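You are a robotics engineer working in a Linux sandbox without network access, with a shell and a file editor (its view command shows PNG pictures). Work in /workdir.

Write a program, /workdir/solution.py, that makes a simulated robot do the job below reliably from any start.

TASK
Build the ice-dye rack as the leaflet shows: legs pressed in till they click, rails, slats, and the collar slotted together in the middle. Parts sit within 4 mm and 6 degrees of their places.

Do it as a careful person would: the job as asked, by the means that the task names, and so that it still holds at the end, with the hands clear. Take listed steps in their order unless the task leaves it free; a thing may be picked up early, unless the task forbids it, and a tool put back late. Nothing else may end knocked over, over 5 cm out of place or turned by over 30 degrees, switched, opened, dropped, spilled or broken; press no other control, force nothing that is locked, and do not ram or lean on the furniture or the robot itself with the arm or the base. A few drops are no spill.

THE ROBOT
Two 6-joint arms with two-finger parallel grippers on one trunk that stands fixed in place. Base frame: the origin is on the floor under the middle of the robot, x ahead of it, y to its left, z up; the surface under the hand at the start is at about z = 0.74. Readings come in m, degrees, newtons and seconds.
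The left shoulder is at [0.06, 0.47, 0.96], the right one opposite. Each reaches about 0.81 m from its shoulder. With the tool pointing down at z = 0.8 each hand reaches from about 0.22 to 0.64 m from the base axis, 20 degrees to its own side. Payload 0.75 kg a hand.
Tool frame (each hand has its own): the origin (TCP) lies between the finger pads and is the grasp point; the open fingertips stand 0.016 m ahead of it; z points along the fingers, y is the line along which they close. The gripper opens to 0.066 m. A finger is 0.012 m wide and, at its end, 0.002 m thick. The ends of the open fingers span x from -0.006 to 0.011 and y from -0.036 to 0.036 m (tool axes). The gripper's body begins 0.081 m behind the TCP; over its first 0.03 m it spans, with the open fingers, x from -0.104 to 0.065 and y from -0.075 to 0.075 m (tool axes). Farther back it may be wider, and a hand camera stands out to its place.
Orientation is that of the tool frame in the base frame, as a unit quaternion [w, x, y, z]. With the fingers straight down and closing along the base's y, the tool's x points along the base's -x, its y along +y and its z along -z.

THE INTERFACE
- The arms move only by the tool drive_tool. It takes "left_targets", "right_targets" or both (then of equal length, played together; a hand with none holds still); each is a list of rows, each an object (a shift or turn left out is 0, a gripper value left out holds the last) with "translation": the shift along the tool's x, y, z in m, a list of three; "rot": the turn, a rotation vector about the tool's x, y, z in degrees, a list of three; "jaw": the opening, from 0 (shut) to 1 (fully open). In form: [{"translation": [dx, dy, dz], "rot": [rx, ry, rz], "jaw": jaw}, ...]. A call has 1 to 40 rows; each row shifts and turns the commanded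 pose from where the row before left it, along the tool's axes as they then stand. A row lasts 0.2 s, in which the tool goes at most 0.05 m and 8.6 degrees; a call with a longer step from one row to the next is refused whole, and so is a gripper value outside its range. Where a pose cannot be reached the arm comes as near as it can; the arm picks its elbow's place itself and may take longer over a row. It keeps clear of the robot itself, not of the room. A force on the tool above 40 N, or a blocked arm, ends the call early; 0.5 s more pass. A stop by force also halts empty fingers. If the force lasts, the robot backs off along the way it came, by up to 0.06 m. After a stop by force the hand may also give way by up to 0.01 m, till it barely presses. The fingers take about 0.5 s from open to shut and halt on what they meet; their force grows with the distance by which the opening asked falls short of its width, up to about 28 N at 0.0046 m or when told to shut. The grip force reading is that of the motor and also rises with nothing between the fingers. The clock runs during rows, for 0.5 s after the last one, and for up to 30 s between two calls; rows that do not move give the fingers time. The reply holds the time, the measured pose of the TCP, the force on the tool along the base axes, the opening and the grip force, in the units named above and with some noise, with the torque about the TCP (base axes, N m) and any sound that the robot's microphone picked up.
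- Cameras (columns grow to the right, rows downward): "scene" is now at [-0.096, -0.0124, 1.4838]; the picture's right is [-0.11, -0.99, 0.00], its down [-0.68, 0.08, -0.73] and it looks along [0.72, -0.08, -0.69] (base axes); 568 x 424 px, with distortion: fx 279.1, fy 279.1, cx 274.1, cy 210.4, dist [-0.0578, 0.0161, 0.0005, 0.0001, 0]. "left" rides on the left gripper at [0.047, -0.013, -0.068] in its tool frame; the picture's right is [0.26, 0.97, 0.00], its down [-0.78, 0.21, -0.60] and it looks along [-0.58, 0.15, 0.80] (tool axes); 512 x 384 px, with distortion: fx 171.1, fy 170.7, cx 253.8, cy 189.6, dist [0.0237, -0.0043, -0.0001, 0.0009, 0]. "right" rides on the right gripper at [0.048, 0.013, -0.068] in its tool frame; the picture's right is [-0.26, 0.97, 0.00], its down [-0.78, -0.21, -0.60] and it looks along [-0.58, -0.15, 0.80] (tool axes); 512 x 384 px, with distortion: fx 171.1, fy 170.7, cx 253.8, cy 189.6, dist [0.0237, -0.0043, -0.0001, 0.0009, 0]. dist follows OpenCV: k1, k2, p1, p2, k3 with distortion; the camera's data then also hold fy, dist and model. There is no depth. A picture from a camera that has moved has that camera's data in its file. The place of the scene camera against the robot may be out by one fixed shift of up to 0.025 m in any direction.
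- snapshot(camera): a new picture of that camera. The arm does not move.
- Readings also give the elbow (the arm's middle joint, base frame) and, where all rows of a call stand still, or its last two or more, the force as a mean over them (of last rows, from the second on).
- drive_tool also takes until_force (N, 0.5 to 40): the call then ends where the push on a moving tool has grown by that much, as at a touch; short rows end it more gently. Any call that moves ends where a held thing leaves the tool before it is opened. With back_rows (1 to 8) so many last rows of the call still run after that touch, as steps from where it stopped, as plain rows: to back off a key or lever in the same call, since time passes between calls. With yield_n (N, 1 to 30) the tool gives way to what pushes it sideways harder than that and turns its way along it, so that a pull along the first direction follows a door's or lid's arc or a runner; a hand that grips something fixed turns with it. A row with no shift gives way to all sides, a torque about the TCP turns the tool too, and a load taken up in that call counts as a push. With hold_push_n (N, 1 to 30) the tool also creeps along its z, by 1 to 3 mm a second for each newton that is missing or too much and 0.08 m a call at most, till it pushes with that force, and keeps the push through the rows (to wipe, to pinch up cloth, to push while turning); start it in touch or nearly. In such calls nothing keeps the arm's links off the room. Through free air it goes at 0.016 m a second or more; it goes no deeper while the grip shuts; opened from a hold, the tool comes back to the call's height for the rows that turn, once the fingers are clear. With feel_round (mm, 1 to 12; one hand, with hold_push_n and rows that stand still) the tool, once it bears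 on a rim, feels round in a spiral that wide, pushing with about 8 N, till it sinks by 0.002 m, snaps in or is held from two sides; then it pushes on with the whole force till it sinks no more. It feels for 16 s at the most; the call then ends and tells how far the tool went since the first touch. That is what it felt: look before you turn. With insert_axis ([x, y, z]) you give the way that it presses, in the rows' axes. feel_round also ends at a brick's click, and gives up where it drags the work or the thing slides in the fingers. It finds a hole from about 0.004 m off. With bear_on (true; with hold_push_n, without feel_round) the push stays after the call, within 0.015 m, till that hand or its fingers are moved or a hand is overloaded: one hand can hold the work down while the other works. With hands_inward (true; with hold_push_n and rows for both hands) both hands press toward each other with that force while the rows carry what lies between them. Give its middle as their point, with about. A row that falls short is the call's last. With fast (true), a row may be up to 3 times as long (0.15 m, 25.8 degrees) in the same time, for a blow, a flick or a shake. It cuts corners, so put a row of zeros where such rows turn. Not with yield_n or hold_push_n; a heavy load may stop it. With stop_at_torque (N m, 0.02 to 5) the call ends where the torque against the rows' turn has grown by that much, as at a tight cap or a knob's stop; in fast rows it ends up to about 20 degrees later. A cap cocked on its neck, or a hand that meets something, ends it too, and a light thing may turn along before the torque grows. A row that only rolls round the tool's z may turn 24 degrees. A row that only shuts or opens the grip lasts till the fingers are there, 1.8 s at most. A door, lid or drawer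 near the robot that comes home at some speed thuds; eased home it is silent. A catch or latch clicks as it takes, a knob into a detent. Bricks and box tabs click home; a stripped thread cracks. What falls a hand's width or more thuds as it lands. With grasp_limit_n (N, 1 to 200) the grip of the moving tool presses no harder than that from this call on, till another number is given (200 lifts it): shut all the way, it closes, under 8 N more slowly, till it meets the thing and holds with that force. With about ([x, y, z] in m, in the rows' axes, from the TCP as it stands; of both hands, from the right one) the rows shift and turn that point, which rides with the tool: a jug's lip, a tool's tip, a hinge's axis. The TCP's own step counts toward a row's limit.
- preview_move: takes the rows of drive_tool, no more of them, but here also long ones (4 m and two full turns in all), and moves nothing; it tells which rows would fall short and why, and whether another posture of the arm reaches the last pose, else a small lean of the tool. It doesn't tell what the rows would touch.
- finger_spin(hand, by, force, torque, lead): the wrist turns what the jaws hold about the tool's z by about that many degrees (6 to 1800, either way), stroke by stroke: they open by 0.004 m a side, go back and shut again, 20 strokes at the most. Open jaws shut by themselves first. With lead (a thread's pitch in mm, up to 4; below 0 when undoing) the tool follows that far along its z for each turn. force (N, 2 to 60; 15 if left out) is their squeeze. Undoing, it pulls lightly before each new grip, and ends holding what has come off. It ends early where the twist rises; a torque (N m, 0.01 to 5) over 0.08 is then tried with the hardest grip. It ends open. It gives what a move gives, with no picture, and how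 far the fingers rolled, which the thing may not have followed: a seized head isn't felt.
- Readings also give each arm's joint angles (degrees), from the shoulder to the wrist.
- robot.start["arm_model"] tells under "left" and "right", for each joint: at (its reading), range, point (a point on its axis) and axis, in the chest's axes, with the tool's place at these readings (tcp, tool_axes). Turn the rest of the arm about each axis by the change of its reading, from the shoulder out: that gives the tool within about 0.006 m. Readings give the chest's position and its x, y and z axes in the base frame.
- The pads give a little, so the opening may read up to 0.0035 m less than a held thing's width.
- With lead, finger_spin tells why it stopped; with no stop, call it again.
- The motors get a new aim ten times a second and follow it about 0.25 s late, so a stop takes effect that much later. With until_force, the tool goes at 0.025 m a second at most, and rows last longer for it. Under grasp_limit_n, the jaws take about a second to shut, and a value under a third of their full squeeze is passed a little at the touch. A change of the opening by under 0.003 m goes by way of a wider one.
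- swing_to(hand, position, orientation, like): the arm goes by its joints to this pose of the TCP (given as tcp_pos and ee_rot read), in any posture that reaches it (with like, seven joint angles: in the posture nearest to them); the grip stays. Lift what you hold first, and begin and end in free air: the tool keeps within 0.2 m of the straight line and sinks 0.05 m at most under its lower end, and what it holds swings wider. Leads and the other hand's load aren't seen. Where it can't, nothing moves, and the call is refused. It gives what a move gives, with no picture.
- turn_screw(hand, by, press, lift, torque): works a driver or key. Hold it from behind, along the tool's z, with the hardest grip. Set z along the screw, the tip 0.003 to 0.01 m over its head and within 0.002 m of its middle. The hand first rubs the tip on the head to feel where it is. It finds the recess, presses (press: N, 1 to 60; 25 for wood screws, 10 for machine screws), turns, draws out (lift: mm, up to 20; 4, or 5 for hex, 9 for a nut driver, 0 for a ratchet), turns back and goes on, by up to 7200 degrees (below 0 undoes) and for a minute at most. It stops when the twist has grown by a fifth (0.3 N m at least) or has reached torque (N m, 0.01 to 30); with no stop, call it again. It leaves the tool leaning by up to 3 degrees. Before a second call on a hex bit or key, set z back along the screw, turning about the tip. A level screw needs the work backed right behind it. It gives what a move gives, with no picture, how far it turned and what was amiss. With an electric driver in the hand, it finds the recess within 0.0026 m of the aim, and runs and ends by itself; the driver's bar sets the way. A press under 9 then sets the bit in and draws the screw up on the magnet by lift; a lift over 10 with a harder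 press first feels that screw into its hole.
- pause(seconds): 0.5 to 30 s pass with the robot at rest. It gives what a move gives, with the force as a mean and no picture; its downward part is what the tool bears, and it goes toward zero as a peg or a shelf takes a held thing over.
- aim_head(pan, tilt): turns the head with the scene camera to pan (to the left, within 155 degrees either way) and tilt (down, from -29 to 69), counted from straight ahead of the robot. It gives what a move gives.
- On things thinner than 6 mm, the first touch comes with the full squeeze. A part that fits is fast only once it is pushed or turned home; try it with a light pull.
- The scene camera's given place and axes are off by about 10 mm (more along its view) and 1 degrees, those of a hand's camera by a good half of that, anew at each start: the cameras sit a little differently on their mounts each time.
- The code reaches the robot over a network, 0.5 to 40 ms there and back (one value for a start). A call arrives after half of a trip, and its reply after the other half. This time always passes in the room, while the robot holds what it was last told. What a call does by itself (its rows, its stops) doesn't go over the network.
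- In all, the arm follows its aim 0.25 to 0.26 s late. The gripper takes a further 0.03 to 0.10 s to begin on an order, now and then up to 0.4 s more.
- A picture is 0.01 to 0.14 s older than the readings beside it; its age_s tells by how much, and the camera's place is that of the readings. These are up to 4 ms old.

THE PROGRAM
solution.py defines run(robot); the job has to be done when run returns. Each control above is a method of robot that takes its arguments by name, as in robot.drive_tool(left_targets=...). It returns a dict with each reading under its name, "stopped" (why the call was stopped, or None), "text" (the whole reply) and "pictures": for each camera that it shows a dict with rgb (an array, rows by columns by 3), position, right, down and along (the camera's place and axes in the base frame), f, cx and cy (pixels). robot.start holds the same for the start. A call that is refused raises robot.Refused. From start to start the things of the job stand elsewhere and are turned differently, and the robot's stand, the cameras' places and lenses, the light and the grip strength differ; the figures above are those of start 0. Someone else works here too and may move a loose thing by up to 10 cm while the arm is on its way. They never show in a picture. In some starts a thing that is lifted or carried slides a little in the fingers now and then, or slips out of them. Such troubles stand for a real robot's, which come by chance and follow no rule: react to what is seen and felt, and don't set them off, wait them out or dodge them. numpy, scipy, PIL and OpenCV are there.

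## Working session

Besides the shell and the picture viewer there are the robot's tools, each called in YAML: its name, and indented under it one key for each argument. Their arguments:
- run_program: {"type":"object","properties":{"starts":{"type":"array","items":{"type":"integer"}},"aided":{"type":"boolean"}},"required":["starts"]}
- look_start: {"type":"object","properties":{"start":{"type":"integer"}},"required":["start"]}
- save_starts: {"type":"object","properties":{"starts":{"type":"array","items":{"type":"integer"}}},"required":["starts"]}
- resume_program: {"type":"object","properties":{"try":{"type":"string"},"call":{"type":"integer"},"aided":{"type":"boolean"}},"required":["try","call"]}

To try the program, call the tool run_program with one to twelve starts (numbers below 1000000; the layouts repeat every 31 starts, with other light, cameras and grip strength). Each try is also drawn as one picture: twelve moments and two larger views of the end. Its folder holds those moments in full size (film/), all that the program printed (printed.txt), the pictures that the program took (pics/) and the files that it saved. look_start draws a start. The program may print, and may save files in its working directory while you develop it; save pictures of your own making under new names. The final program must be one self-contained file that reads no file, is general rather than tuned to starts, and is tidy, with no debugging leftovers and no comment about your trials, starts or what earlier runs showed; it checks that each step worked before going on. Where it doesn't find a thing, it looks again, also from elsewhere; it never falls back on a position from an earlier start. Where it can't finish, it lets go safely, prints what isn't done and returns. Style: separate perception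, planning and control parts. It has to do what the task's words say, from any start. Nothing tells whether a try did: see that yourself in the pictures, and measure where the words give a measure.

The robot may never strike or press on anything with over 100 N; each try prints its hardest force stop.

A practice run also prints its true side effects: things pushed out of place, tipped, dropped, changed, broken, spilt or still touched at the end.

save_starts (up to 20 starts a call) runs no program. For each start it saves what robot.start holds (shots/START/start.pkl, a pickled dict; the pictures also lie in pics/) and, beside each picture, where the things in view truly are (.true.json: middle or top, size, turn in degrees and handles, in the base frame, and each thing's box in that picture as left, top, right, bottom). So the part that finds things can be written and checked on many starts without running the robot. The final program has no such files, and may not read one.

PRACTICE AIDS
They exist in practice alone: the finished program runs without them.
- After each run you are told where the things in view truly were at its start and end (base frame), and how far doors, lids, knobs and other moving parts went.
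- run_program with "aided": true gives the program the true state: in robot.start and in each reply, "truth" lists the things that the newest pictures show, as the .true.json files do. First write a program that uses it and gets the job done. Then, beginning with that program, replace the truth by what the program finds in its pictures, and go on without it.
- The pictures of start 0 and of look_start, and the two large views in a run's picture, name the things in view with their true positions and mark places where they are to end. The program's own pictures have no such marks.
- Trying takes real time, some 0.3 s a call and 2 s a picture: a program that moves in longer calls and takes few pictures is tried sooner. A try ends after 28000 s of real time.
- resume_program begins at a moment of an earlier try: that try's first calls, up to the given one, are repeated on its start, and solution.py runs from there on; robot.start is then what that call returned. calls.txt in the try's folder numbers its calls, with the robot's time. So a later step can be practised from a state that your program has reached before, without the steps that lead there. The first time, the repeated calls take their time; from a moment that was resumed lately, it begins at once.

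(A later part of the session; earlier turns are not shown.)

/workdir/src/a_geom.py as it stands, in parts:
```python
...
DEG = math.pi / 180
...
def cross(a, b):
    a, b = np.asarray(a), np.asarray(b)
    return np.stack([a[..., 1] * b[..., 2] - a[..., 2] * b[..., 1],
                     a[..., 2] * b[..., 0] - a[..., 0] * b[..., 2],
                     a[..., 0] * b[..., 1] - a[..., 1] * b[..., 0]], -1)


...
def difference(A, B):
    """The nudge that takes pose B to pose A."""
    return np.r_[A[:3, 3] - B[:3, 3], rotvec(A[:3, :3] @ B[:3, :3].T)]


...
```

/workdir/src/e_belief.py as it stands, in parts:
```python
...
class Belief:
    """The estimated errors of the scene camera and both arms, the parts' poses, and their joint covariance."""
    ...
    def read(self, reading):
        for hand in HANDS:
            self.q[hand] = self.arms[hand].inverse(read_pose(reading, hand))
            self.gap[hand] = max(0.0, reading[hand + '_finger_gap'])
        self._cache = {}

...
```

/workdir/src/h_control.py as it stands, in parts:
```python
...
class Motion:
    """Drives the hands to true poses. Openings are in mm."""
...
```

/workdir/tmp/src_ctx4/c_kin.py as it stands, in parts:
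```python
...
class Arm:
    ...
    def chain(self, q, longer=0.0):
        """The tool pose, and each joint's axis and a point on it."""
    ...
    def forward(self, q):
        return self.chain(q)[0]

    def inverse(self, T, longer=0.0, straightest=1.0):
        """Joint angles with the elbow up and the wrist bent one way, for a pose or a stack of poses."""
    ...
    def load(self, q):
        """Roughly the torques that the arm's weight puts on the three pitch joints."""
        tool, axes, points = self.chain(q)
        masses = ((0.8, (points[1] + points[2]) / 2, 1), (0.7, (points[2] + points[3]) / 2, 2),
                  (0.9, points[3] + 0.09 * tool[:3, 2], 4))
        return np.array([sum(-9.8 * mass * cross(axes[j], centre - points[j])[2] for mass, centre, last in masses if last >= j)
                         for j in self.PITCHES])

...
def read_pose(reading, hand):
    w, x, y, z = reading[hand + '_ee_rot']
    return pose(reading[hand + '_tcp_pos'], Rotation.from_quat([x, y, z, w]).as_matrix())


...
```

```bash
cd /workdir; cat > tmp/c2.py <<'EOF'
exec(open('/workdir/tmp/off.py').read())
run,hand,t0,t1=sys.argv[1],sys.argv[2],float(sys.argv[3]),float(sys.argv[4])
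start=pickle.load(open(f'/workdir/runs/{run}/looks/start.pkl','rb')); b=Belief(start)
calls=pickle.load(open(f'/workdir/runs/{run}/calls.pkl','rb'))
arm=b.arms[hand]; prev=None
for c in calls:
    q=arm.inverse(read_pose(c,hand))/DEG; cmd=arm.inverse(c['aim'][hand])/DEG; g=c['goal'][hand]/DEG
    if t0<=c['t']<=t1: print('%.1f r%d'%(c['t'],c['rows'].get(hand,0)),'dq',q-prev,'lag',cmd-q,'g-q',g-q,'p',np.array(c[hand+'_tcp_pos'])*1000)
    prev=q
EOF
timeout 300 python3 tmp/c2.py 015_start14 right 83 120 | sed 's/  */ /g'
```

```text
84.9 r15 dq [ 48.89 24.01 -43.59 -36.13 -0.05 79.12] lag [ 0.03 -0.23 0.98 -0.03 -0.98 0.28] g-q [-0.07 -1.03 1.23 0.22 -0.73 0.03] p [522.2 -16.7 852. ]
85.9 r2 dq [ 0.06 2.53 -0.06 -0.16 -1.68 0.21] lag [-0.08 0.12 0.71 0.28 -0.98 -0.27] g-q [-0.17 -0.68 0.96 0.48 -0.63 -0.41] p [522.1 -16.5 826.6]
86.8 r2 dq [-0.04 0.27 -0.01 0.03 -0.62 -0.06] lag [-0.13 -0.15 1.44 0.54 -1.17 -0.47] g-q [-0.13 -0.61 1.11 0.48 -0.5 -0.38] p [523.3 -15.9 824.6]
87.6 r1 dq [ 0.03 -0.02 0.85 0. -0.83 0.01] lag [-0.23 -0.1 1.38 0.83 -1.05 -0.7 ] g-q [-0.17 -0.25 0.4 0.52 -0.13 -0.42] p [522. -16.8 820.6]
88.4 r1 dq [-0.09 -0.05 0.93 0.66 -0.91 -0.56] lag [-0.23 -0.08 0.66 0.44 -0.32 -0.37] g-q [-0.08 -0.11 -0.51 -0.13 0.66 0.13] p [520.5 -17.7 816.6]
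89.1 r1 dq [-0.02 0. 0.04 0.02 -0.04 -0.03] lag [-0.24 -0.14 0.37 0.36 0.05 -0.27] g-q [-0.06 -0.12 -0.54 -0.15 0.7 0.17] p [520.6 -17.9 816.4]
89.8 r1 dq [-0.03 0.1 -0.26 -0.06 0.43 0.06] lag [-0.24 -0.31 0.36 0.34 -0.03 -0.25] g-q [-0.03 -0.22 -0.28 -0.09 0.27 0.1 ] p [520.7 -18.4 816.2]
90.5 r1 dq [-0.05 -0.02 0.01 0.09 0.12 -0.1 ] lag [-0.21 -0.39 0.21 0.2 -0.01 -0.09] g-q [ 0.02 -0.2 -0.29 -0.19 0.15 0.21] p [520.7 -18.9 816.2]
91.3 r1 dq [-0.01 0.01 -0.09 0.06 0.19 -0.05] lag [-0.18 -0.5 0.16 0.05 -0.12 0.06] g-q [ 0.04 -0.21 -0.2 -0.25 -0.04 0.25] p [520.6 -19. 816.4]
92.0 r1 dq [ 0.08 -0.07 0.05 -0.76 0.02 0.96] lag [-0.24 -0.54 0. 0.68 -0.16 -0.77] g-q [-0.04 -0.14 -0.25 0.51 -0.06 -0.7 ] p [521. -19.7 816.7]
92.7 r1 dq [-0.06 0.14 -0.27 0.2 -0.03 -0.34] lag [-0.2 -0.41 0.31 0.72 -0.51 -0.76] g-q [ 0.01 -0.01 0.1 0.33 -0.38 -0.4 ] p [521.9 -19.1 816.9]
93.5 r1 dq [ 0.02 -0.08 0.14 -0.09 -0.55 0.12] lag [-0.22 -0.06 0.34 0.98 -0.46 -1.09] g-q [-0.01 0.34 0.04 0.45 -0.18 -0.55] p [522.8 -18.3 817.8]
94.4 r2 dq [-0.07 0.01 0.26 0.66 0.28 -0.9 ] lag [-0.14 0.49 0.47 0.21 -0.13 -0.17] g-q [ 0.07 0.33 -0.22 -0.22 -0.46 0.35] p [520.8 -19.3 815.6]
95.3 r1 dq [-0. -0.04 0.06 0. -0.02 -0. ] lag [ 0. -0.56 0.04 -0. -0.08 0. ] g-q [ 0. 0.04 -0.06 -0. 0.02 0. ] p [520.7 -19.4 815.7]
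96.3 r2 dq [ 0.08 -1.02 -0.24 -0.27 2.29 0.12] lag [-0.08 -2.15 -0.34 0.11 -0.54 0.09] g-q [-0.08 -0.15 -0.19 0.16 -0.69 0.02] p [517.9 -21.4 825. ]
97.9 r5 dq [-0.02 -1.28 -2.77 -0.58 3.65 0.76] lag [ 0.03 -0.05 0.64 0.07 -0.88 0.14] g-q [ 0.01 -0.85 0.89 0.32 -1.03 -0.11] p [522.1 -19.2 851.7]
98.9 r2 dq [-0.01 2.18 1.22 0. -3.89 -0.02] lag [ 0.02 0.25 0.9 0.46 -0.59 -0.18] g-q [ 0.01 -0.55 0.54 0.58 -0.24 -0.32] p [523.5 -18.3 825.4]
99.8 r2 dq [ 0.04 0.03 0.38 0.1 -0.33 0.24] lag [-0.01 0.29 1.03 0.7 -0.86 -0.65] g-q [-0.03 -0.23 0.31 0.51 -0.39 -0.6 ] p [522.4 -18.4 823.2]
100.6 r1 dq [-0.05 0.21 0.25 0.3 -0.38 -0.34] lag [ 0. 0.27 1.1 0.69 -1.14 -0.63] g-q [ 0. -0.13 0.22 0.23 -0.47 -0.28] p [521.9 -18.7 819.8]
101.4 r1 dq [ 0.02 0.1 0.59 0.65 -0.8 -0.81] lag [-0.02 0.19 0.66 0.17 -0.68 0.03] g-q [-0.02 -0.15 -0.33 -0.41 0.22 0.52] p [520.3 -18. 816.2]
102.1 r1 dq [-0.01 -0.01 0.03 0.01 -0.03 -0.01] lag [-0.02 0.13 0.45 -0.04 -0.55 0.3 ] g-q [-0.01 -0.14 -0.37 -0.41 0.24 0.53] p [520.3 -18.1 816.1]
102.8 r1 dq [-0.02 -0.02 0.14 -0.19 -0.34 0.35] lag [-0.01 0.07 0.13 -0.06 -0.09 0.21] g-q [ 0.01 -0.12 -0.51 -0.22 0.58 0.18] p [521. -18.3 815.9]
103.6 r1 dq [ 0.02 0.08 -0.17 -0.12 0.23 0.1 ] lag [-0.02 -0.07 0.04 -0.05 -0.02 0.2 ] g-q [-0.01 -0.2 -0.34 -0.1 0.36 0.08] p [521. -18.4 815.7]
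104.3 r1 dq [-0.02 0.02 -0.05 0.07 0.14 -0.06] lag [-0.01 -0.19 -0.08 -0.17 0.02 0.3 ] g-q [ 0.01 -0.22 -0.29 -0.17 0.22 0.14] p [520.9 -18.6 815.6]
105.0 r1 dq [ 0.04 -0.06 -0.2 -0.11 0.53 0.16] lag [-0.04 -0.24 -0.03 -0.14 -0.4 0.21] g-q [-0.03 -0.16 -0.09 -0.06 -0.31 -0.02] p [520.4 -18.8 816.7]
105.7 r1 dq [ 0. 0.02 -0.07 -0. 0.06 0. ] lag [-0.05 -0.05 0.09 -0.13 -0.94 0.16] g-q [-0.03 0.09 0.06 -0.04 -0.72 -0.05] p [520.5 -18.7 816.9]
106.5 r1 dq [-0.04 0.01 -0.04 -0.2 -0.68 0.23] lag [-0.02 0.25 0.23 0.08 -0.89 -0.14] g-q [ 0.01 0.36 0.18 0.18 -0.39 -0.31] p [522.8 -17.8 818.2]
107.4 r2 dq [ 0.05 0.32 0.02 -0.09 0.16 -0. ] lag [-0.07 0.49 0.59 0.05 -0.45 -0.13] g-q [-0.04 0.04 0.16 0.27 -0.55 -0.31] p [521.5 -18.5 814.2]
108.1 r1 dq [ 0.03 -0. 0.01 -0.11 0.17 0.04] lag [-0.03 -0.6 0.09 0.11 -0.27 -0.04] g-q [-0.03 0. -0.01 0.11 -0.17 -0.04] p [521. -18.8 813.9]
109.0 r2 dq [-0.05 -1.03 -0.1 -0.18 1.8 0.02] lag [ 0.06 -2.26 -0.6 -0.02 0.11 0.19] g-q [ 0.06 -0.26 -0.37 0.08 -0.04 0.1 ] p [519.8 -21.2 823.2]
110.6 r5 dq [ 0.07 -2.11 -1.31 -0.22 3.09 0.09] lag [-0.05 0.73 -1.03 0.56 0.13 -0.21] g-q [-0.05 -0.07 -0.78 0.55 -0.02 -0.19] p [520.4 -20.1 850.5]
111.6 r2 dq [-0.05 1.65 2.21 0.14 -4.5 -0.15] lag [-0.03 0.87 -0.4 0.69 0.05 -0.49] g-q [-0.02 0.07 -0.85 0.58 0.4 -0.33] p [520.6 -20.6 824.7]
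112.6 r2 dq [-0. 0.55 0.08 0.93 -0.13 -0.4 ] lag [-0.04 0.7 -0.76 0.1 -0.1 -0.31] g-q [-0.02 -0.13 -0.78 -0.32 0.05 0.03] p [518.2 -20. 818.3]
113.3 r1 dq [ 0.01 0.3 -0.06 -0.43 -0.5 0.1 ] lag [-0.11 0.61 -0.8 0.64 -0.2 -0.62] g-q [-0.08 -0.16 -0.44 0.29 -0.07 -0.22] p [519.6 -19.9 816.1]
114.1 r1 dq [-0.04 0.18 -0.41 0.47 -0.01 -0.36] lag [-0.12 0.44 -0.59 0.32 -0.35 -0.38] g-q [-0.04 -0.25 -0. -0.17 -0.19 0.13] p [520.3 -18.3 816.8]
114.8 r1 dq [-0.01 0.12 -0.38 -0.23 0.11 0.02] lag [-0.13 0.19 -0.21 0.47 -0.55 -0.33] g-q [-0.03 -0.37 0.38 0.06 -0.29 0.11] p [521.7 -17.9 817.8]
115.5 r1 dq [-0.07 -0.02 0.07 0.45 -0.38 -0.39] lag [-0.07 0.03 -0.08 0.05 -0.31 0.12] g-q [ 0.04 -0.35 0.31 -0.39 0.09 0.5 ] p [522.2 -17.1 818.3]
116.3 r1 dq [ 0.01 0.01 -0.02 -0.27 0.04 0.43] lag [-0.06 -0.15 0.1 0.12 -0.31 -0.07] g-q [ 0.03 -0.36 0.33 -0.12 0.05 0.07] p [522.5 -17.5 818.2]
117.0 r1 dq [-0.02 0.03 -0.03 0.02 0.01 -0.03] lag [-0.03 -0.05 0.35 0.09 -0.65 -0.04] g-q [ 0.05 -0.12 0.45 -0.11 -0.31 0.07] p [522.7 -17.6 818.1]
117.7 r1 dq [ 0.01 0.02 0.2 0.03 -0.59 -0.07] lag [-0.02 0.16 0.4 0.06 -0.53 0.03] g-q [ 0.04 0.14 0.33 -0.12 -0.07 0.11] p [523.2 -17. 817.6]
118.6 r2 dq [ 0.04 0.02 0.13 -0.32 -0.07 0.12] lag [-0.06 0.69 0.66 0.23 0.16 -0.09] g-q [-0. 0.12 0.2 0.2 0. -0.02] p [523. -17.5 816.6]
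119.4 r1 dq [ 0.04 -0.06 -0.04 -0.09 0.34 0.1 ] lag [-0.04 -0.54 0.14 0.09 -0.44 -0.1 ] g-q [-0.04 0.06 0.04 0.09 -0.34 -0.1 ] p [522.3 -17.8 816.9]
```

```bash
cd /workdir; cat > tmp/c3.py <<'EOF'
exec(open('/workdir/tmp/off.py').read())
run,hand,t0,t1=sys.argv[1],sys.argv[2],float(sys.argv[3]),float(sys.argv[4])
start=pickle.load(open(f'/workdir/runs/{run}/looks/start.pkl','rb')); b=Belief(start)
calls=pickle.load(open(f'/workdir/runs/{run}/calls.pkl','rb'))
arm=b.arms[hand]; prev=None
print(calls[50].keys())
for c in calls:
    q=arm.inverse(read_pose(c,hand)); cmd=arm.inverse(c['aim'][hand])
    T,axes,pts=arm.chain(q); F=np.array(c[hand+'_ft_force']); M=np.array(c[hand+'_ft_torque'])
    tau=cross(axes,T[:3,3]-pts)@F+axes@M
    lag_t=-tau/Motion.STIFFNESS
    true_cmd=arm.forward(q+lag_t); d=difference(true_cmd,c['aim'][hand])
    if t0<=c['t']<=t1: print('%.1f r%d'%(c['t'],c['rows'].get(hand,0)),'dq',(q-prev)/DEG,'lag',(cmd-q)/DEG,'tau',-tau,'cmd err',d[:3]*1000,d[3:]/DEG)
    prev=q
EOF
timeout 300 python3 tmp/c3.py 015_start14 right 83 120 | sed 's/  */ /g'
```

```text
dict_keys(['stopped', 't', 'left_tcp_pos', 'left_ee_rot', 'left_ft_force', 'left_ft_torque', 'left_finger_gap', 'left_finger_force', 'left_joint angles', 'left_elbow', 'right_tcp_pos', 'right_ee_rot', 'right_ft_force', 'right_ft_torque', 'right_finger_gap', 'right_finger_force', 'right_joint angles', 'right_elbow', "right joints allow a turn about the tool's z of", 'chest position', 'chest axes', 'head pan, tilt', 'aim', 'goal', 'rows'])
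84.9 r15 dq [ 48.89 24.01 -43.59 -36.13 -0.05 79.12] lag [ 0.03 -0.23 0.98 -0.03 -0.98 0.28] tau [ 0.1 -0.13 -1.8 0.01 -1.46 -0.01] cmd err [6.34 7.81 9.67] [ 1.66 -1.9 0.36]
85.9 r2 dq [ 0.06 2.53 -0.06 -0.16 -1.68 0.21] lag [-0.08 0.12 0.71 0.28 -0.98 -0.27] tau [-0.11 0.12 -0.86 0.01 -0.74 0.01] cmd err [4.64 2.67 7.44] [ 0.78 -0.88 -0.29]
86.8 r2 dq [-0.04 0.27 -0.01 0.03 -0.62 -0.06] lag [-0.13 -0.15 1.44 0.54 -1.17 -0.47] tau [ 0.15 1.4 0.89 0.03 0.16 -0.01] cmd err [-1.71 2.47 0.47] [-0.57 0.37 0.15]
87.6 r1 dq [ 0.03 -0.02 0.85 0. -0.83 0.01] lag [-0.23 -0.1 1.38 0.83 -1.05 -0.7 ] tau [-0.21 1.71 1.54 -0.02 0.6 -0.01] cmd err [ 0.04 -3.41 -2.07] [-1.41 0.67 -0.22]
88.4 r1 dq [-0.09 -0.05 0.93 0.66 -0.91 -0.56] lag [-0.23 -0.08 0.66 0.44 -0.32 -0.37] tau [0.34 1.46 1.59 0.11 0.7 0.03] cmd err [-8.68 3.01 -5.05] [-0.78 1.42 0.21]
89.1 r1 dq [-0.02 0. 0.04 0.02 -0.04 -0.03] lag [-0.24 -0.14 0.37 0.36 0.05 -0.27] tau [-0. 0.93 0.38 0.04 0.07 0.03] cmd err [-1.42 1.92 -2.17] [-0.04 0.15 -0.09]
89.8 r1 dq [-0.03 0.1 -0.26 -0.06 0.43 0.06] lag [-0.24 -0.31 0.36 0.34 -0.03 -0.25] tau [-0.51 -0.13 -0.33 -0.1 -0.13 -0.02] cmd err [ 6.28 -3.59 0.02] [-0.33 -0.78 -0.24]
90.5 r1 dq [-0.05 -0.02 0.01 0.09 0.12 -0.1 ] lag [-0.21 -0.39 0.21 0.2 -0.01 -0.09] tau [-0.39 -1.36 -1.76 -0.02 -0.82 0.03] cmd err [7.86 1.62 5.33] [ 1.13 -1.42 -0.47]
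91.3 r1 dq [-0.01 0.01 -0.09 0.06 0.19 -0.05] lag [-0.18 -0.5 0.16 0.05 -0.12 0.06] tau [-0.08 -0.39 -0.73 -0.01 -0.27 -0.02] cmd err [ 0.66 1.57 -1.98] [ 0.04 -0.27 0.24]
92.0 r1 dq [ 0.08 -0.07 0.05 -0.76 0.02 0.96] lag [-0.24 -0.54 0. 0.68 -0.16 -0.77] tau [ 0.08 -0.41 -1.09 -0.05 -0.62 -0.03] cmd err [ 0.64 3.14 -1.97] [-0. -0.85 0.15]
92.7 r1 dq [-0.06 0.14 -0.27 0.2 -0.03 -0.34] lag [-0.2 -0.41 0.31 0.72 -0.51 -0.76] tau [-0.46 0.07 0.37 -0.04 0.19 0.04] cmd err [ 2.79 -6.47 -4.81] [-1.01 0.47 -0.91]
93.5 r1 dq [ 0.02 -0.08 0.14 -0.09 -0.55 0.12] lag [-0.22 -0.06 0.34 0.98 -0.46 -1.09] tau [-0.27 0.62 1.33 -0.01 0.73 0.02] cmd err [-1.27 -6.48 -4.87] [-1.53 1.05 -0.78]
94.4 r2 dq [-0.07 0.01 0.26 0.66 0.28 -0.9 ] lag [-0.14 0.49 0.47 0.21 -0.13 -0.17] tau [-0.9 1.56 0.65 -0.19 0.18 0. ] cmd err [ 10.53 -10.1 2.94] [-0.74 -0.76 -0.74]
95.3 r1 dq [-0. -0.04 0.06 0. -0.02 -0. ] lag [ 0. -0.56 0.04 -0. -0.08 0. ] tau [-0.13 0.08 -0.03 -0.07 0.05 -0.02] cmd err [ 0.78 -3.22 -6.46] [-0.78 0.2 0.08]
96.3 r2 dq [ 0.08 -1.02 -0.24 -0.27 2.29 0.12] lag [-0.08 -2.15 -0.34 0.11 -0.54 0.09] tau [ 0.41 -1.81 -0.64 0.09 0.04 0.02] cmd err [-10.15 1.29 -22.02] [-1.5 2.08 0.51]
97.9 r5 dq [-0.02 -1.28 -2.77 -0.58 3.65 0.76] lag [ 0.03 -0.05 0.64 0.07 -0.88 0.14] tau [-0.46 -1.11 -2.27 -0.07 -1.45 0.02] cmd err [13.06 0.81 12.67] [ 1.59 -2.33 -0.51]
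98.9 r2 dq [-0.01 2.18 1.22 0. -3.89 -0.02] lag [ 0.02 0.25 0.9 0.46 -0.59 -0.18] tau [0.28 2.04 1.67 0.09 0.6 0.03] cmd err [-4.91 0.94 -1.46] [-0.71 1.05 0.04]
99.8 r2 dq [ 0.04 0.03 0.38 0.1 -0.33 0.24] lag [-0.01 0.29 1.03 0.7 -0.86 -0.65] tau [-0.45 1.98 1.56 -0.04 0.57 0.04] cmd err [ 4.09 -8.01 -0.26] [-1.22 0.59 -0.97]
100.6 r1 dq [-0.05 0.21 0.25 0.3 -0.38 -0.34] lag [ 0. 0.27 1.1 0.69 -1.14 -0.63] tau [-0.04 1.39 1.21 0.03 0.43 0.03] cmd err [-0.05 -2.32 1.92] [-0.8 0.68 -0.51]
101.4 r1 dq [ 0.02 0.1 0.59 0.65 -0.8 -0.81] lag [-0.02 0.19 0.66 0.17 -0.68 0.03] tau [-0.01 1.55 1.11 0.01 0.33 0.01] cmd err [-1.55 -1.52 -1.1 ] [-0.71 0.65 0.06]
102.1 r1 dq [-0.01 -0.01 0.03 0.01 -0.03 -0.01] lag [-0.02 0.13 0.45 -0.04 -0.55 0.3 ] tau [ 0.07 0.4 -0.56 0.03 -0.45 0.01] cmd err [1.34 3.69 4.61] [ 0.61 -0.52 0.24]
102.8 r1 dq [-0.02 -0.02 0.14 -0.19 -0.34 0.35] lag [-0.01 0.07 0.13 -0.06 -0.09 0.21] tau [ 0.22 0.5 0.42 0.01 0.14 -0.02] cmd err [-3.25 1.99 -0.74] [-0.25 0.19 0.55]
103.6 r1 dq [ 0.02 0.08 -0.17 -0.12 0.23 0.1 ] lag [-0.02 -0.07 0.04 -0.05 -0.02 0.2 ] tau [ 0.17 -0.14 -0.51 0. -0.27 0. ] cmd err [-0.6 3.41 1.34] [ 0.34 -0.41 0.38]
104.3 r1 dq [-0.02 0.02 -0.05 0.07 0.14 -0.06] lag [-0.01 -0.19 -0.08 -0.17 0.02 0.3 ] tau [ 0.31 -0.18 -1.15 0.04 -0.69 -0.03] cmd err [-0.98 6.64 1.53] [ 0.88 -0.75 0.67]
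105.0 r1 dq [ 0.04 -0.06 -0.2 -0.11 0.53 0.16] lag [-0.04 -0.24 -0.03 -0.14 -0.4 0.21] tau [-0.27 -1.35 -2.51 -0.03 -1.48 0.01] cmd err [9.05 3.28 7.89] [ 1.68 -1.92 -0.24]
105.7 r1 dq [ 0. 0.02 -0.07 -0. 0.06 0. ] lag [-0.05 -0.05 0.09 -0.13 -0.94 0.16] tau [-0.2 -0.46 -1.4 -0.05 -0.98 -0.04] cmd err [4.88 0.77 4.45] [ 0.51 -1. 0.13]
106.5 r1 dq [-0.04 0.01 -0.04 -0.2 -0.68 0.23] lag [-0.02 0.25 0.23 0.08 -0.89 -0.14] tau [-0.09 0.34 -0.52 -0.03 -0.55 0. ] cmd err [2.65 0.31 4.33] [ 0.24 -0.46 -0.14]
107.4 r2 dq [ 0.05 0.32 0.02 -0.09 0.16 -0. ] lag [-0.07 0.49 0.59 0.05 -0.45 -0.13] tau [-0.08 1.63 1.21 -0.04 0.41 0. ] cmd err [-0.48 -1.68 1.71] [-0.58 0.35 -0.03]
108.1 r1 dq [ 0.03 -0. 0.01 -0.11 0.17 0.04] lag [-0.03 -0.6 0.09 0.11 -0.27 -0.04] tau [-0.05 -0.49 -0.7 -0. -0.24 0.02] cmd err [ 0.74 -0.16 -3.61] [-0.12 0.05 -0.11]
109.0 r2 dq [-0.05 -1.03 -0.1 -0.18 1.8 0.02] lag [ 0.06 -2.26 -0.6 -0.02 0.11 0.19] tau [ 0.39 -2.01 -1.25 0.06 -0.27 -0. ] cmd err [ -6.73 1.88 -21.63] [-0.92 1.3 0.5 ]
110.6 r5 dq [ 0.07 -2.11 -1.31 -0.22 3.09 0.09] lag [-0.05 0.73 -1.03 0.56 0.13 -0.21] tau [ 0.39 -0.87 -2.73 0.08 -1.86 -0. ] cmd err [ 2.34 10.78 13.27] [ 2.49 -2.57 0.34]
111.6 r2 dq [-0.05 1.65 2.21 0.14 -4.5 -0.15] lag [-0.03 0.87 -0.4 0.69 0.05 -0.49] tau [ 0.27 1.39 1.23 -0.02 0.44 -0.05] cmd err [-4.73 -1.01 0.79] [-1. 0.1 0.5]
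112.6 r2 dq [-0. 0.55 0.08 0.93 -0.13 -0.4 ] lag [-0.04 0.7 -0.76 0.1 -0.1 -0.31] tau [ 0.11 0.09 -1.13 0.04 -0.93 0.01] cmd err [0.91 3.99 6.86] [ 1.26 -0.92 -0.22]
113.3 r1 dq [ 0.01 0.3 -0.06 -0.43 -0.5 0.1 ] lag [-0.11 0.61 -0.8 0.64 -0.2 -0.62] tau [ 0.4 -0.35 -2.45 0.05 -1.85 -0.01] cmd err [ 1.81 10.68 11.13] [ 2.14 -2.31 0.19]
114.1 r1 dq [-0.04 0.18 -0.41 0.47 -0.01 -0.36] lag [-0.12 0.44 -0.59 0.32 -0.35 -0.38] tau [ 0.35 -1.15 -2.94 0.13 -1.9 0.01] cmd err [ 2.24 12.27 13.47] [ 2.79 -2.06 -0.05]
114.8 r1 dq [-0.01 0.12 -0.38 -0.23 0.11 0.02] lag [-0.13 0.19 -0.21 0.47 -0.55 -0.33] tau [-0.58 0.22 -0.11 -0.17 -0.25 -0.04] cmd err [ 6.52 -8.28 0.13] [-1.05 -0.74 -0.24]
115.5 r1 dq [-0.07 -0.02 0.07 0.45 -0.38 -0.39] lag [-0.07 0.03 -0.08 0.05 -0.31 0.12] tau [-0.51 1.07 0.45 -0.1 -0.06 0.01] cmd err [ 4.13 -7.4 -3.95] [-0.86 0.03 -0.31]
116.3 r1 dq [ 0.01 0.01 -0.02 -0.27 0.04 0.43] lag [-0.06 -0.15 0.1 0.12 -0.31 -0.07] tau [ 0.03 -0.18 -0.8 -0. -0.52 0.02] cmd err [1.39 2.45 1.53] [ 0.43 -0.54 0. ]
117.0 r1 dq [-0.02 0.03 -0.03 0.02 0.01 -0.03] lag [-0.03 -0.05 0.35 0.09 -0.65 -0.04] tau [ 0.63 0.04 -0.59 0.13 -0.54 -0.02] cmd err [-5.89 9.98 2.9 ] [ 0.82 -0.06 0.69]
117.7 r1 dq [ 0.01 0.02 0.2 0.03 -0.59 -0.07] lag [-0.02 0.16 0.4 0.06 -0.53 0.03] tau [-0.17 1.74 1.87 -0.07 0.83 -0.01] cmd err [-2.5 -6.81 -5.92] [-1.78 1.21 0.1 ]
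118.6 r2 dq [ 0.04 0.02 0.13 -0.32 -0.07 0.12] lag [-0.06 0.69 0.66 0.23 0.16 -0.09] tau [-0.5 5.56 4.28 -0.21 1.59 -0.04] cmd err [ -1.15 -14.51 -11.86] [-3.18 1.43 0.11]
119.4 r1 dq [ 0.04 -0.06 -0.04 -0.09 0.34 0.1 ] lag [-0.04 -0.54 0.14 0.09 -0.44 -0.1 ] tau [-0.57 0.07 -1.29 -0.08 -0.93 0. ] cmd err [ 9.37 -4.07 -1.56] [ 0.31 -0.95 -0.67]
```

```bash
cd /workdir; awk '$1>=133 && $1<=200' runs/015_start14/debug.txt | cut -c1-220; timeout 300 python3 tmp/c2.py 015_start14 right 135 152 | sed 's/  */ /g' | sed 's/dq.*p \[/[/'
```

```text
 133.0   24    < lower = False
 133.0   24    > lower le17 r[site [ 0.1 -0.7 15.3] lean -29 open 40 c0.0] seat(leg -105 -68) [-1.  -0.2 -0.   0.   0.   2.5]
 134.5   24     look 25 right pa1:0.90/0.5 d[ 0.  -0.1  0.2] [ 0. -0.  0.] le17:0.82/0.7 d[ 0.  0. -0.] [ 0.1 -0.3 -0. ] sh7:0.81/0.2
 136.5   24     steer z826.9 err [-0.8 -0.4 -4.6] [-0.2  0.2  0.1] F [2.3 1.2 2.2]
 136.5   24     look 26 right pa1:0.72/0.6 d[-0.2  0.  -0.2] [-0. -0.  0.] sh7:0.77/0.1 sl14:0.98/0.7
 137.3   24     steer z822.9 err [-1.3 -0.2 -1.8] [-0.2  0.2  0.1] F [0.3 1.8 1.4]
 138.1   24     steer z821.9 err [-1.2 -0.8 -1.6] [-0.2  0.2  0.1] F [-2.9 -1.3  1.5]
 138.8   24     steer z821.9 err [-0.2 -0.  -1.1] [-0.1 -0.2  0.1] F [1.3 1.  1.5]
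 139.5   24     steer z818.9 err [-0.2 -0.2  0.1] [-0.2 -0.1  0.2] F [-3.5 -2.8  1.5]
 140.2   24     steer z815.9 err [-0.1 -0.8 -0.7] [-0.2  0.1 -0. ] F [-3.  -2.5  2.2]
 142.5   24     SOUND 'snap'
 142.5   24     bear 4 moved [-0.2 -0.6 -0.6] F [ 0.1  0.3 11.5]
 142.5   24     DESCENDED h 0.6 ['snap']
 142.5   24    < lower = True
 142.5   24    > release le17 r[site [ 0.1 -0.7 15.3] lean -29 open 40 c0.0] seat(leg -105 -68)
 145.0   24     < grip right 40 = 39.6
 147.6   24     look 27 right pa1:0.81/0.4 d[ 0.2  0.3 -0. ] [0.2 0.  0.3] le17:0.66/0.7 d[-0.5 -0.   1.5] [-0.1  0.   0.4] sh7:0.84/0.3
 147.6   24    < release = 
 147.6   24    ACCEPT? le17 [-0.3 -0.7 -0.4] 0.8 mm 0.3 deg
 147.6   24  < move = True
 147.6   24  > move plan c0.0 le19 r[site [ 2.  0. 11.] lean 0 open 40 c0.0] -> r[site [ 2.  0. 11.] lean 0 open 40 c0.0] seat(leg -105 68)
 147.6   24   > take le19 r[site [ 2.  0. 11.] lean 0 open 40 c0.0]
 150.5   24    look 28 right le19:0.84/1.0 d[-0.4 -0.1  0.7] [0.2 0.1 0.1] pa1:0.78/0.5 d[-0.5 -0.5  0.8] [0.1 0.2 0.1] le20:0.90/0.5 sh8:0.94/0.8 lo4:0.93/0.7
 152.2   24    look 29 right le19:0.84/1.0 d[ 0.  -0.3  0. ] [ 0.1 -0.   0.1] pa1:0.79/0.4 d[ 0.  -0.6 -0.4] [0.  0.  0.1] sh8:0.92/0.7 lo4:0.89/0.4 lo5:0.86/0.1
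 153.0   24    steer z802.5 err [0.2 0.  1.3] [ 0.1 -0.2  0.3] F [1.1 1.5 2.4]
 153.7   24    steer z793.5 err [ 0.6 -0.  -0.4] [-0.  0.  0.] F [0.7 1.5 2.2]
 154.7   24    < grip right 0 = 16.5
 154.7   24   < take = True
 156.2   24   > deliver le19 seat(leg -105 68)
 156.2   24    > lower le19 r[site [-0.4 -1.6 11.6] lean 0 open 40 c0.0] seat(leg -105 68) [-0. -0.  0.  0. -0.  0.]
 158.3   24     look 30 right pa1:0.90/0.2 d[ 0.2  0.2 -0.3] [-0.1 -0.  -0.1] le19:0.49/0.5 bad d[ 0.6 -0.1  0.3] [-0.3  0.3 -0. ] sh7:0.88/0.4 sh8:0.80/0.2
 160.3   24     steer z823.5 err [-0.5 -1.5 -4.5] [-0.2 -0.  -0.2] F [1.1 1.2 1.3]
 160.3   25     look 31 right pa1:0.76/0.2 d[0.1 0.1 0.2] [ 0. -0. -0.] sh7:0.91/0.4
 161.2   25     steer z819.5 err [-0.5 -1.9 -1.7] [-0.3  0.3 -0.2] F [-2.7 -2.9  1.7]
 161.9   25     steer z818.5 err [-1.3 -1.9 -2.5] [-0.4  0.5 -0.2] F [-4.9 -5.4  1.1]
 162.6   25     steer z818.5 err [-1.2 -1.4 -2.4] [-0.3  0.4 -0. ] F [-5.8 -5.  -0.2]
 163.3   25     steer z818.5 err [-0.1 -0.7 -2.3] [-0.1  0.1 -0. ] F [-2.3 -3.   1. ]
 164.1   25     steer z818.5 err [ 0.  -0.6 -2.3] [-0.1  0.1 -0. ] F [-3.8 -2.6  1.4]
 164.8   25     steer z818.5 err [-0.2 -0.3 -2.1] [-0.1  0.2 -0. ] F [-6.6 -5.8 -1.4]
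 165.5   25     steer z818.5 err [-0.2 -0.2 -2. ] [-0.1  0.2 -0. ] F [-4.2 -2.8 -0.7]
 166.2   25     steer z815.5 err [-0.1 -0.1  1.2] [-0.1  0.1 -0. ] F [-2.3 -3.1  0.5]
 167.0   25     steer z812.5 err [1.9 2.1 4. ] [ 0.3 -0.5  0.1] F [ 1.  -0.2  1.8]
 167.9   25     bear 4 moved [-0.6 -0.3 -1.7] F [1.4 0.3 6.2]
 167.9   25     DESCENDED h 12.7 []
 169.6   25    < lower = False
 169.6   25    > lower le19 r[site [-0.5 -2.2 11.9] lean -0 open 40 c0.0] seat(leg -105 68) [ 0.  0.  0. -0.  0.  0.]
 171.1   25     look 32 right pa1:0.91/0.2 d[ 0.1 -0.2 -0.3] [0.  0.  0.1] le19:0.55/0.5 bad d[ 0.1 -0.  -0.3] [ 0.1 -0.5 -0. ] sh7:0.89/0.4 sh8:0.81/0.2
 173.1   25     steer z823.2 err [-0.5  0.3 -0.8] [-0.  0.  0.] F [1.5 2.6 2. ]
 173.1   25     look 33 right pa1:0.82/0.2 d[ 0.1 -0.1  0.1] [-0. -0. -0.] sh7:0.93/0.5
 173.9   25     steer z819.2 err [-0.2 -0.3 -1. ] [-0.1  0.   0. ] F [1.7 0.8 2.7]
 174.6   25     steer z815.2 err [-0.4 -0.1 -0.3] [-0.1  0.1  0. ] F [0.9 1.4 1.8]
 175.4   25     steer z812.2 err [ 0.   0.2 -0.3] [-0.1  0.  -0. ] F [0.9 1.9 1.8]
 176.7   25     SOUND 'snap'
 176.7   25     DESCENDED h 0.2 ['snap']
 176.7   25    < lower = True
 176.7   25    > release le19 r[site [-0.5 -2.2 11.9] lean -0 open 40 c0.0] seat(leg -105 68)
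 178.3   25     < grip right 40 = 39.5
 181.0   25     look 34 right pa1:0.86/0.3 d[ 0.  -0.1  0.1] [ 0.   0.  -0.1] le19:0.68/0.7 d[-0.3 -0.4  0.2] [ 1.  -0.1 -0. ] sh7:0.92/0.6 sh8:0.83/0.2
 181.0   25    < release = 
 181.0   25    ACCEPT? le19 [-0.5 -0.1 -0.1] 0.5 mm 0.9 deg
 181.0   25  < move = True
 181.0   25  > move plan c0.0 le20 r[site [ 2.  0. 11.] lean 0 open 40 c0.0] -> r[site [ 2.  0. 11.] lean 0 open 40 c0.0] seat(leg 105 68)
 181.0   25   > take le20 r[site [ 2.  0. 11.] lean 0 open 40 c0.0]
 183.3   25    look 35 right le20:0.78/1.0 d[0.  0.6 0.3] [-0.1 -0.   0.1] pa1:0.78/0.3 d[ 0.3  0.2 -0. ] [-0.1 -0.1 -0. ] sh8:0.87/0.7 le19:0.89/0.8 lo4:0.94/0.7 lo5:0.85/0.5
 185.1   25    look 36 right le20:0.79/1.0 d[ 0.   0.2 -0.3] [0. 0. 0.] pa1:0.74/0.1 d[ 0.   0.1 -0. ] [0. 0. 0.] sh8:0.84/0.7 le19:0.86/0.6 lo4:0.94/0.4 lo5:0.88/0.1
 186.0   25    steer z802.2 err [ 0.1 -0.9  0. ] [ 0.2 -0.1  0.3] F [1.8 0.7 2.1]
 186.7   25    steer z793.2 err [-0.6 -0.2 -0.1] [-0.   0.2 -0.3] F [0.7 0.8 2.6]
 187.6   25    < grip right 0 = 16.7
 187.6   25   < take = True
 189.2   25   > deliver le20 seat(leg 105 68)
 189.2   25    > lower le20 r[site [-0.  -1.6 12.5] lean 0 open 40 c0.0] seat(leg 105 68) [ 0.  0.  0. -0. -0.  0.]
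 190.9   26     look 37 right pa1:0.91/0.5 d[ 0.5 -0.7 -0. ] [ 0.1 -0.   0. ] le20:0.68/0.5 d[-0.4 -0.1 -0.3] [-0.1  0.4 -0. ] le19:0.91/0.5 sl14:0.97/1.0
 192.9   26     steer z823.9 err [ 0.3 -0.3 -1.6] [-0.4  0.  -0. ] F [0.7 1.5 1.5]
 192.9   26     look 38 right pa1:0.83/0.5 d[-0.1  0.1 -0. ] [ 0. -0. -0.] le19:0.91/0.3 sl14:0.97/1.0
 193.7   26     steer z819.9 err [-0.3 -0.2 -0. ] [-0.3 -0.3  0.2] F [1.6 1.4 1.8]
 194.4   26     steer z815.9 err [-0.5  0.5  0.6] [ 0.  -0.1  0.1] F [1.3 1.8 2.7]
 195.1   26     steer z812.9 err [-0.4  0.8  0.8] [ 0.  -0.1  0.2] F [0.7 2.3 2.5]
 196.5   26     SOUND 'snap'
 196.5   26     DESCENDED h -0.2 ['snap']
 196.5   26    < lower = True
 196.5   26    > release le20 r[site [-0.  -1.6 12.5] lean 0 open 40 c0.0] seat(leg 105 68)
 198.5   26     < grip right 40 = 39.6
135.6 r2 [519. -20.6 825.2]
136.5 r2 [519.6 -20.1 819.9]
137.3 r1 [519.2 -19.9 818.8]
138.1 r1 [519.3 -20.5 818. ]
138.8 r1 [520.3 -19.7 818.5]
139.5 r1 [520.3 -19.9 816.7]
140.2 r1 [520.4 -20.5 813. ]
141.6 r4 [521.3 -19.6 804.5]
142.5 r2 [521.1 -20.2 803.9]
143.2 r1 [521. -20.2 804. ]
145.0 r1 [521.1 -20.3 804.1]
146.5 r5 [521.1 -22.3 860.2]
147.6 r2 [521.8 -22.5 861.8]
150.5 r11 [ 303.5 -243.6 867.2]
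```

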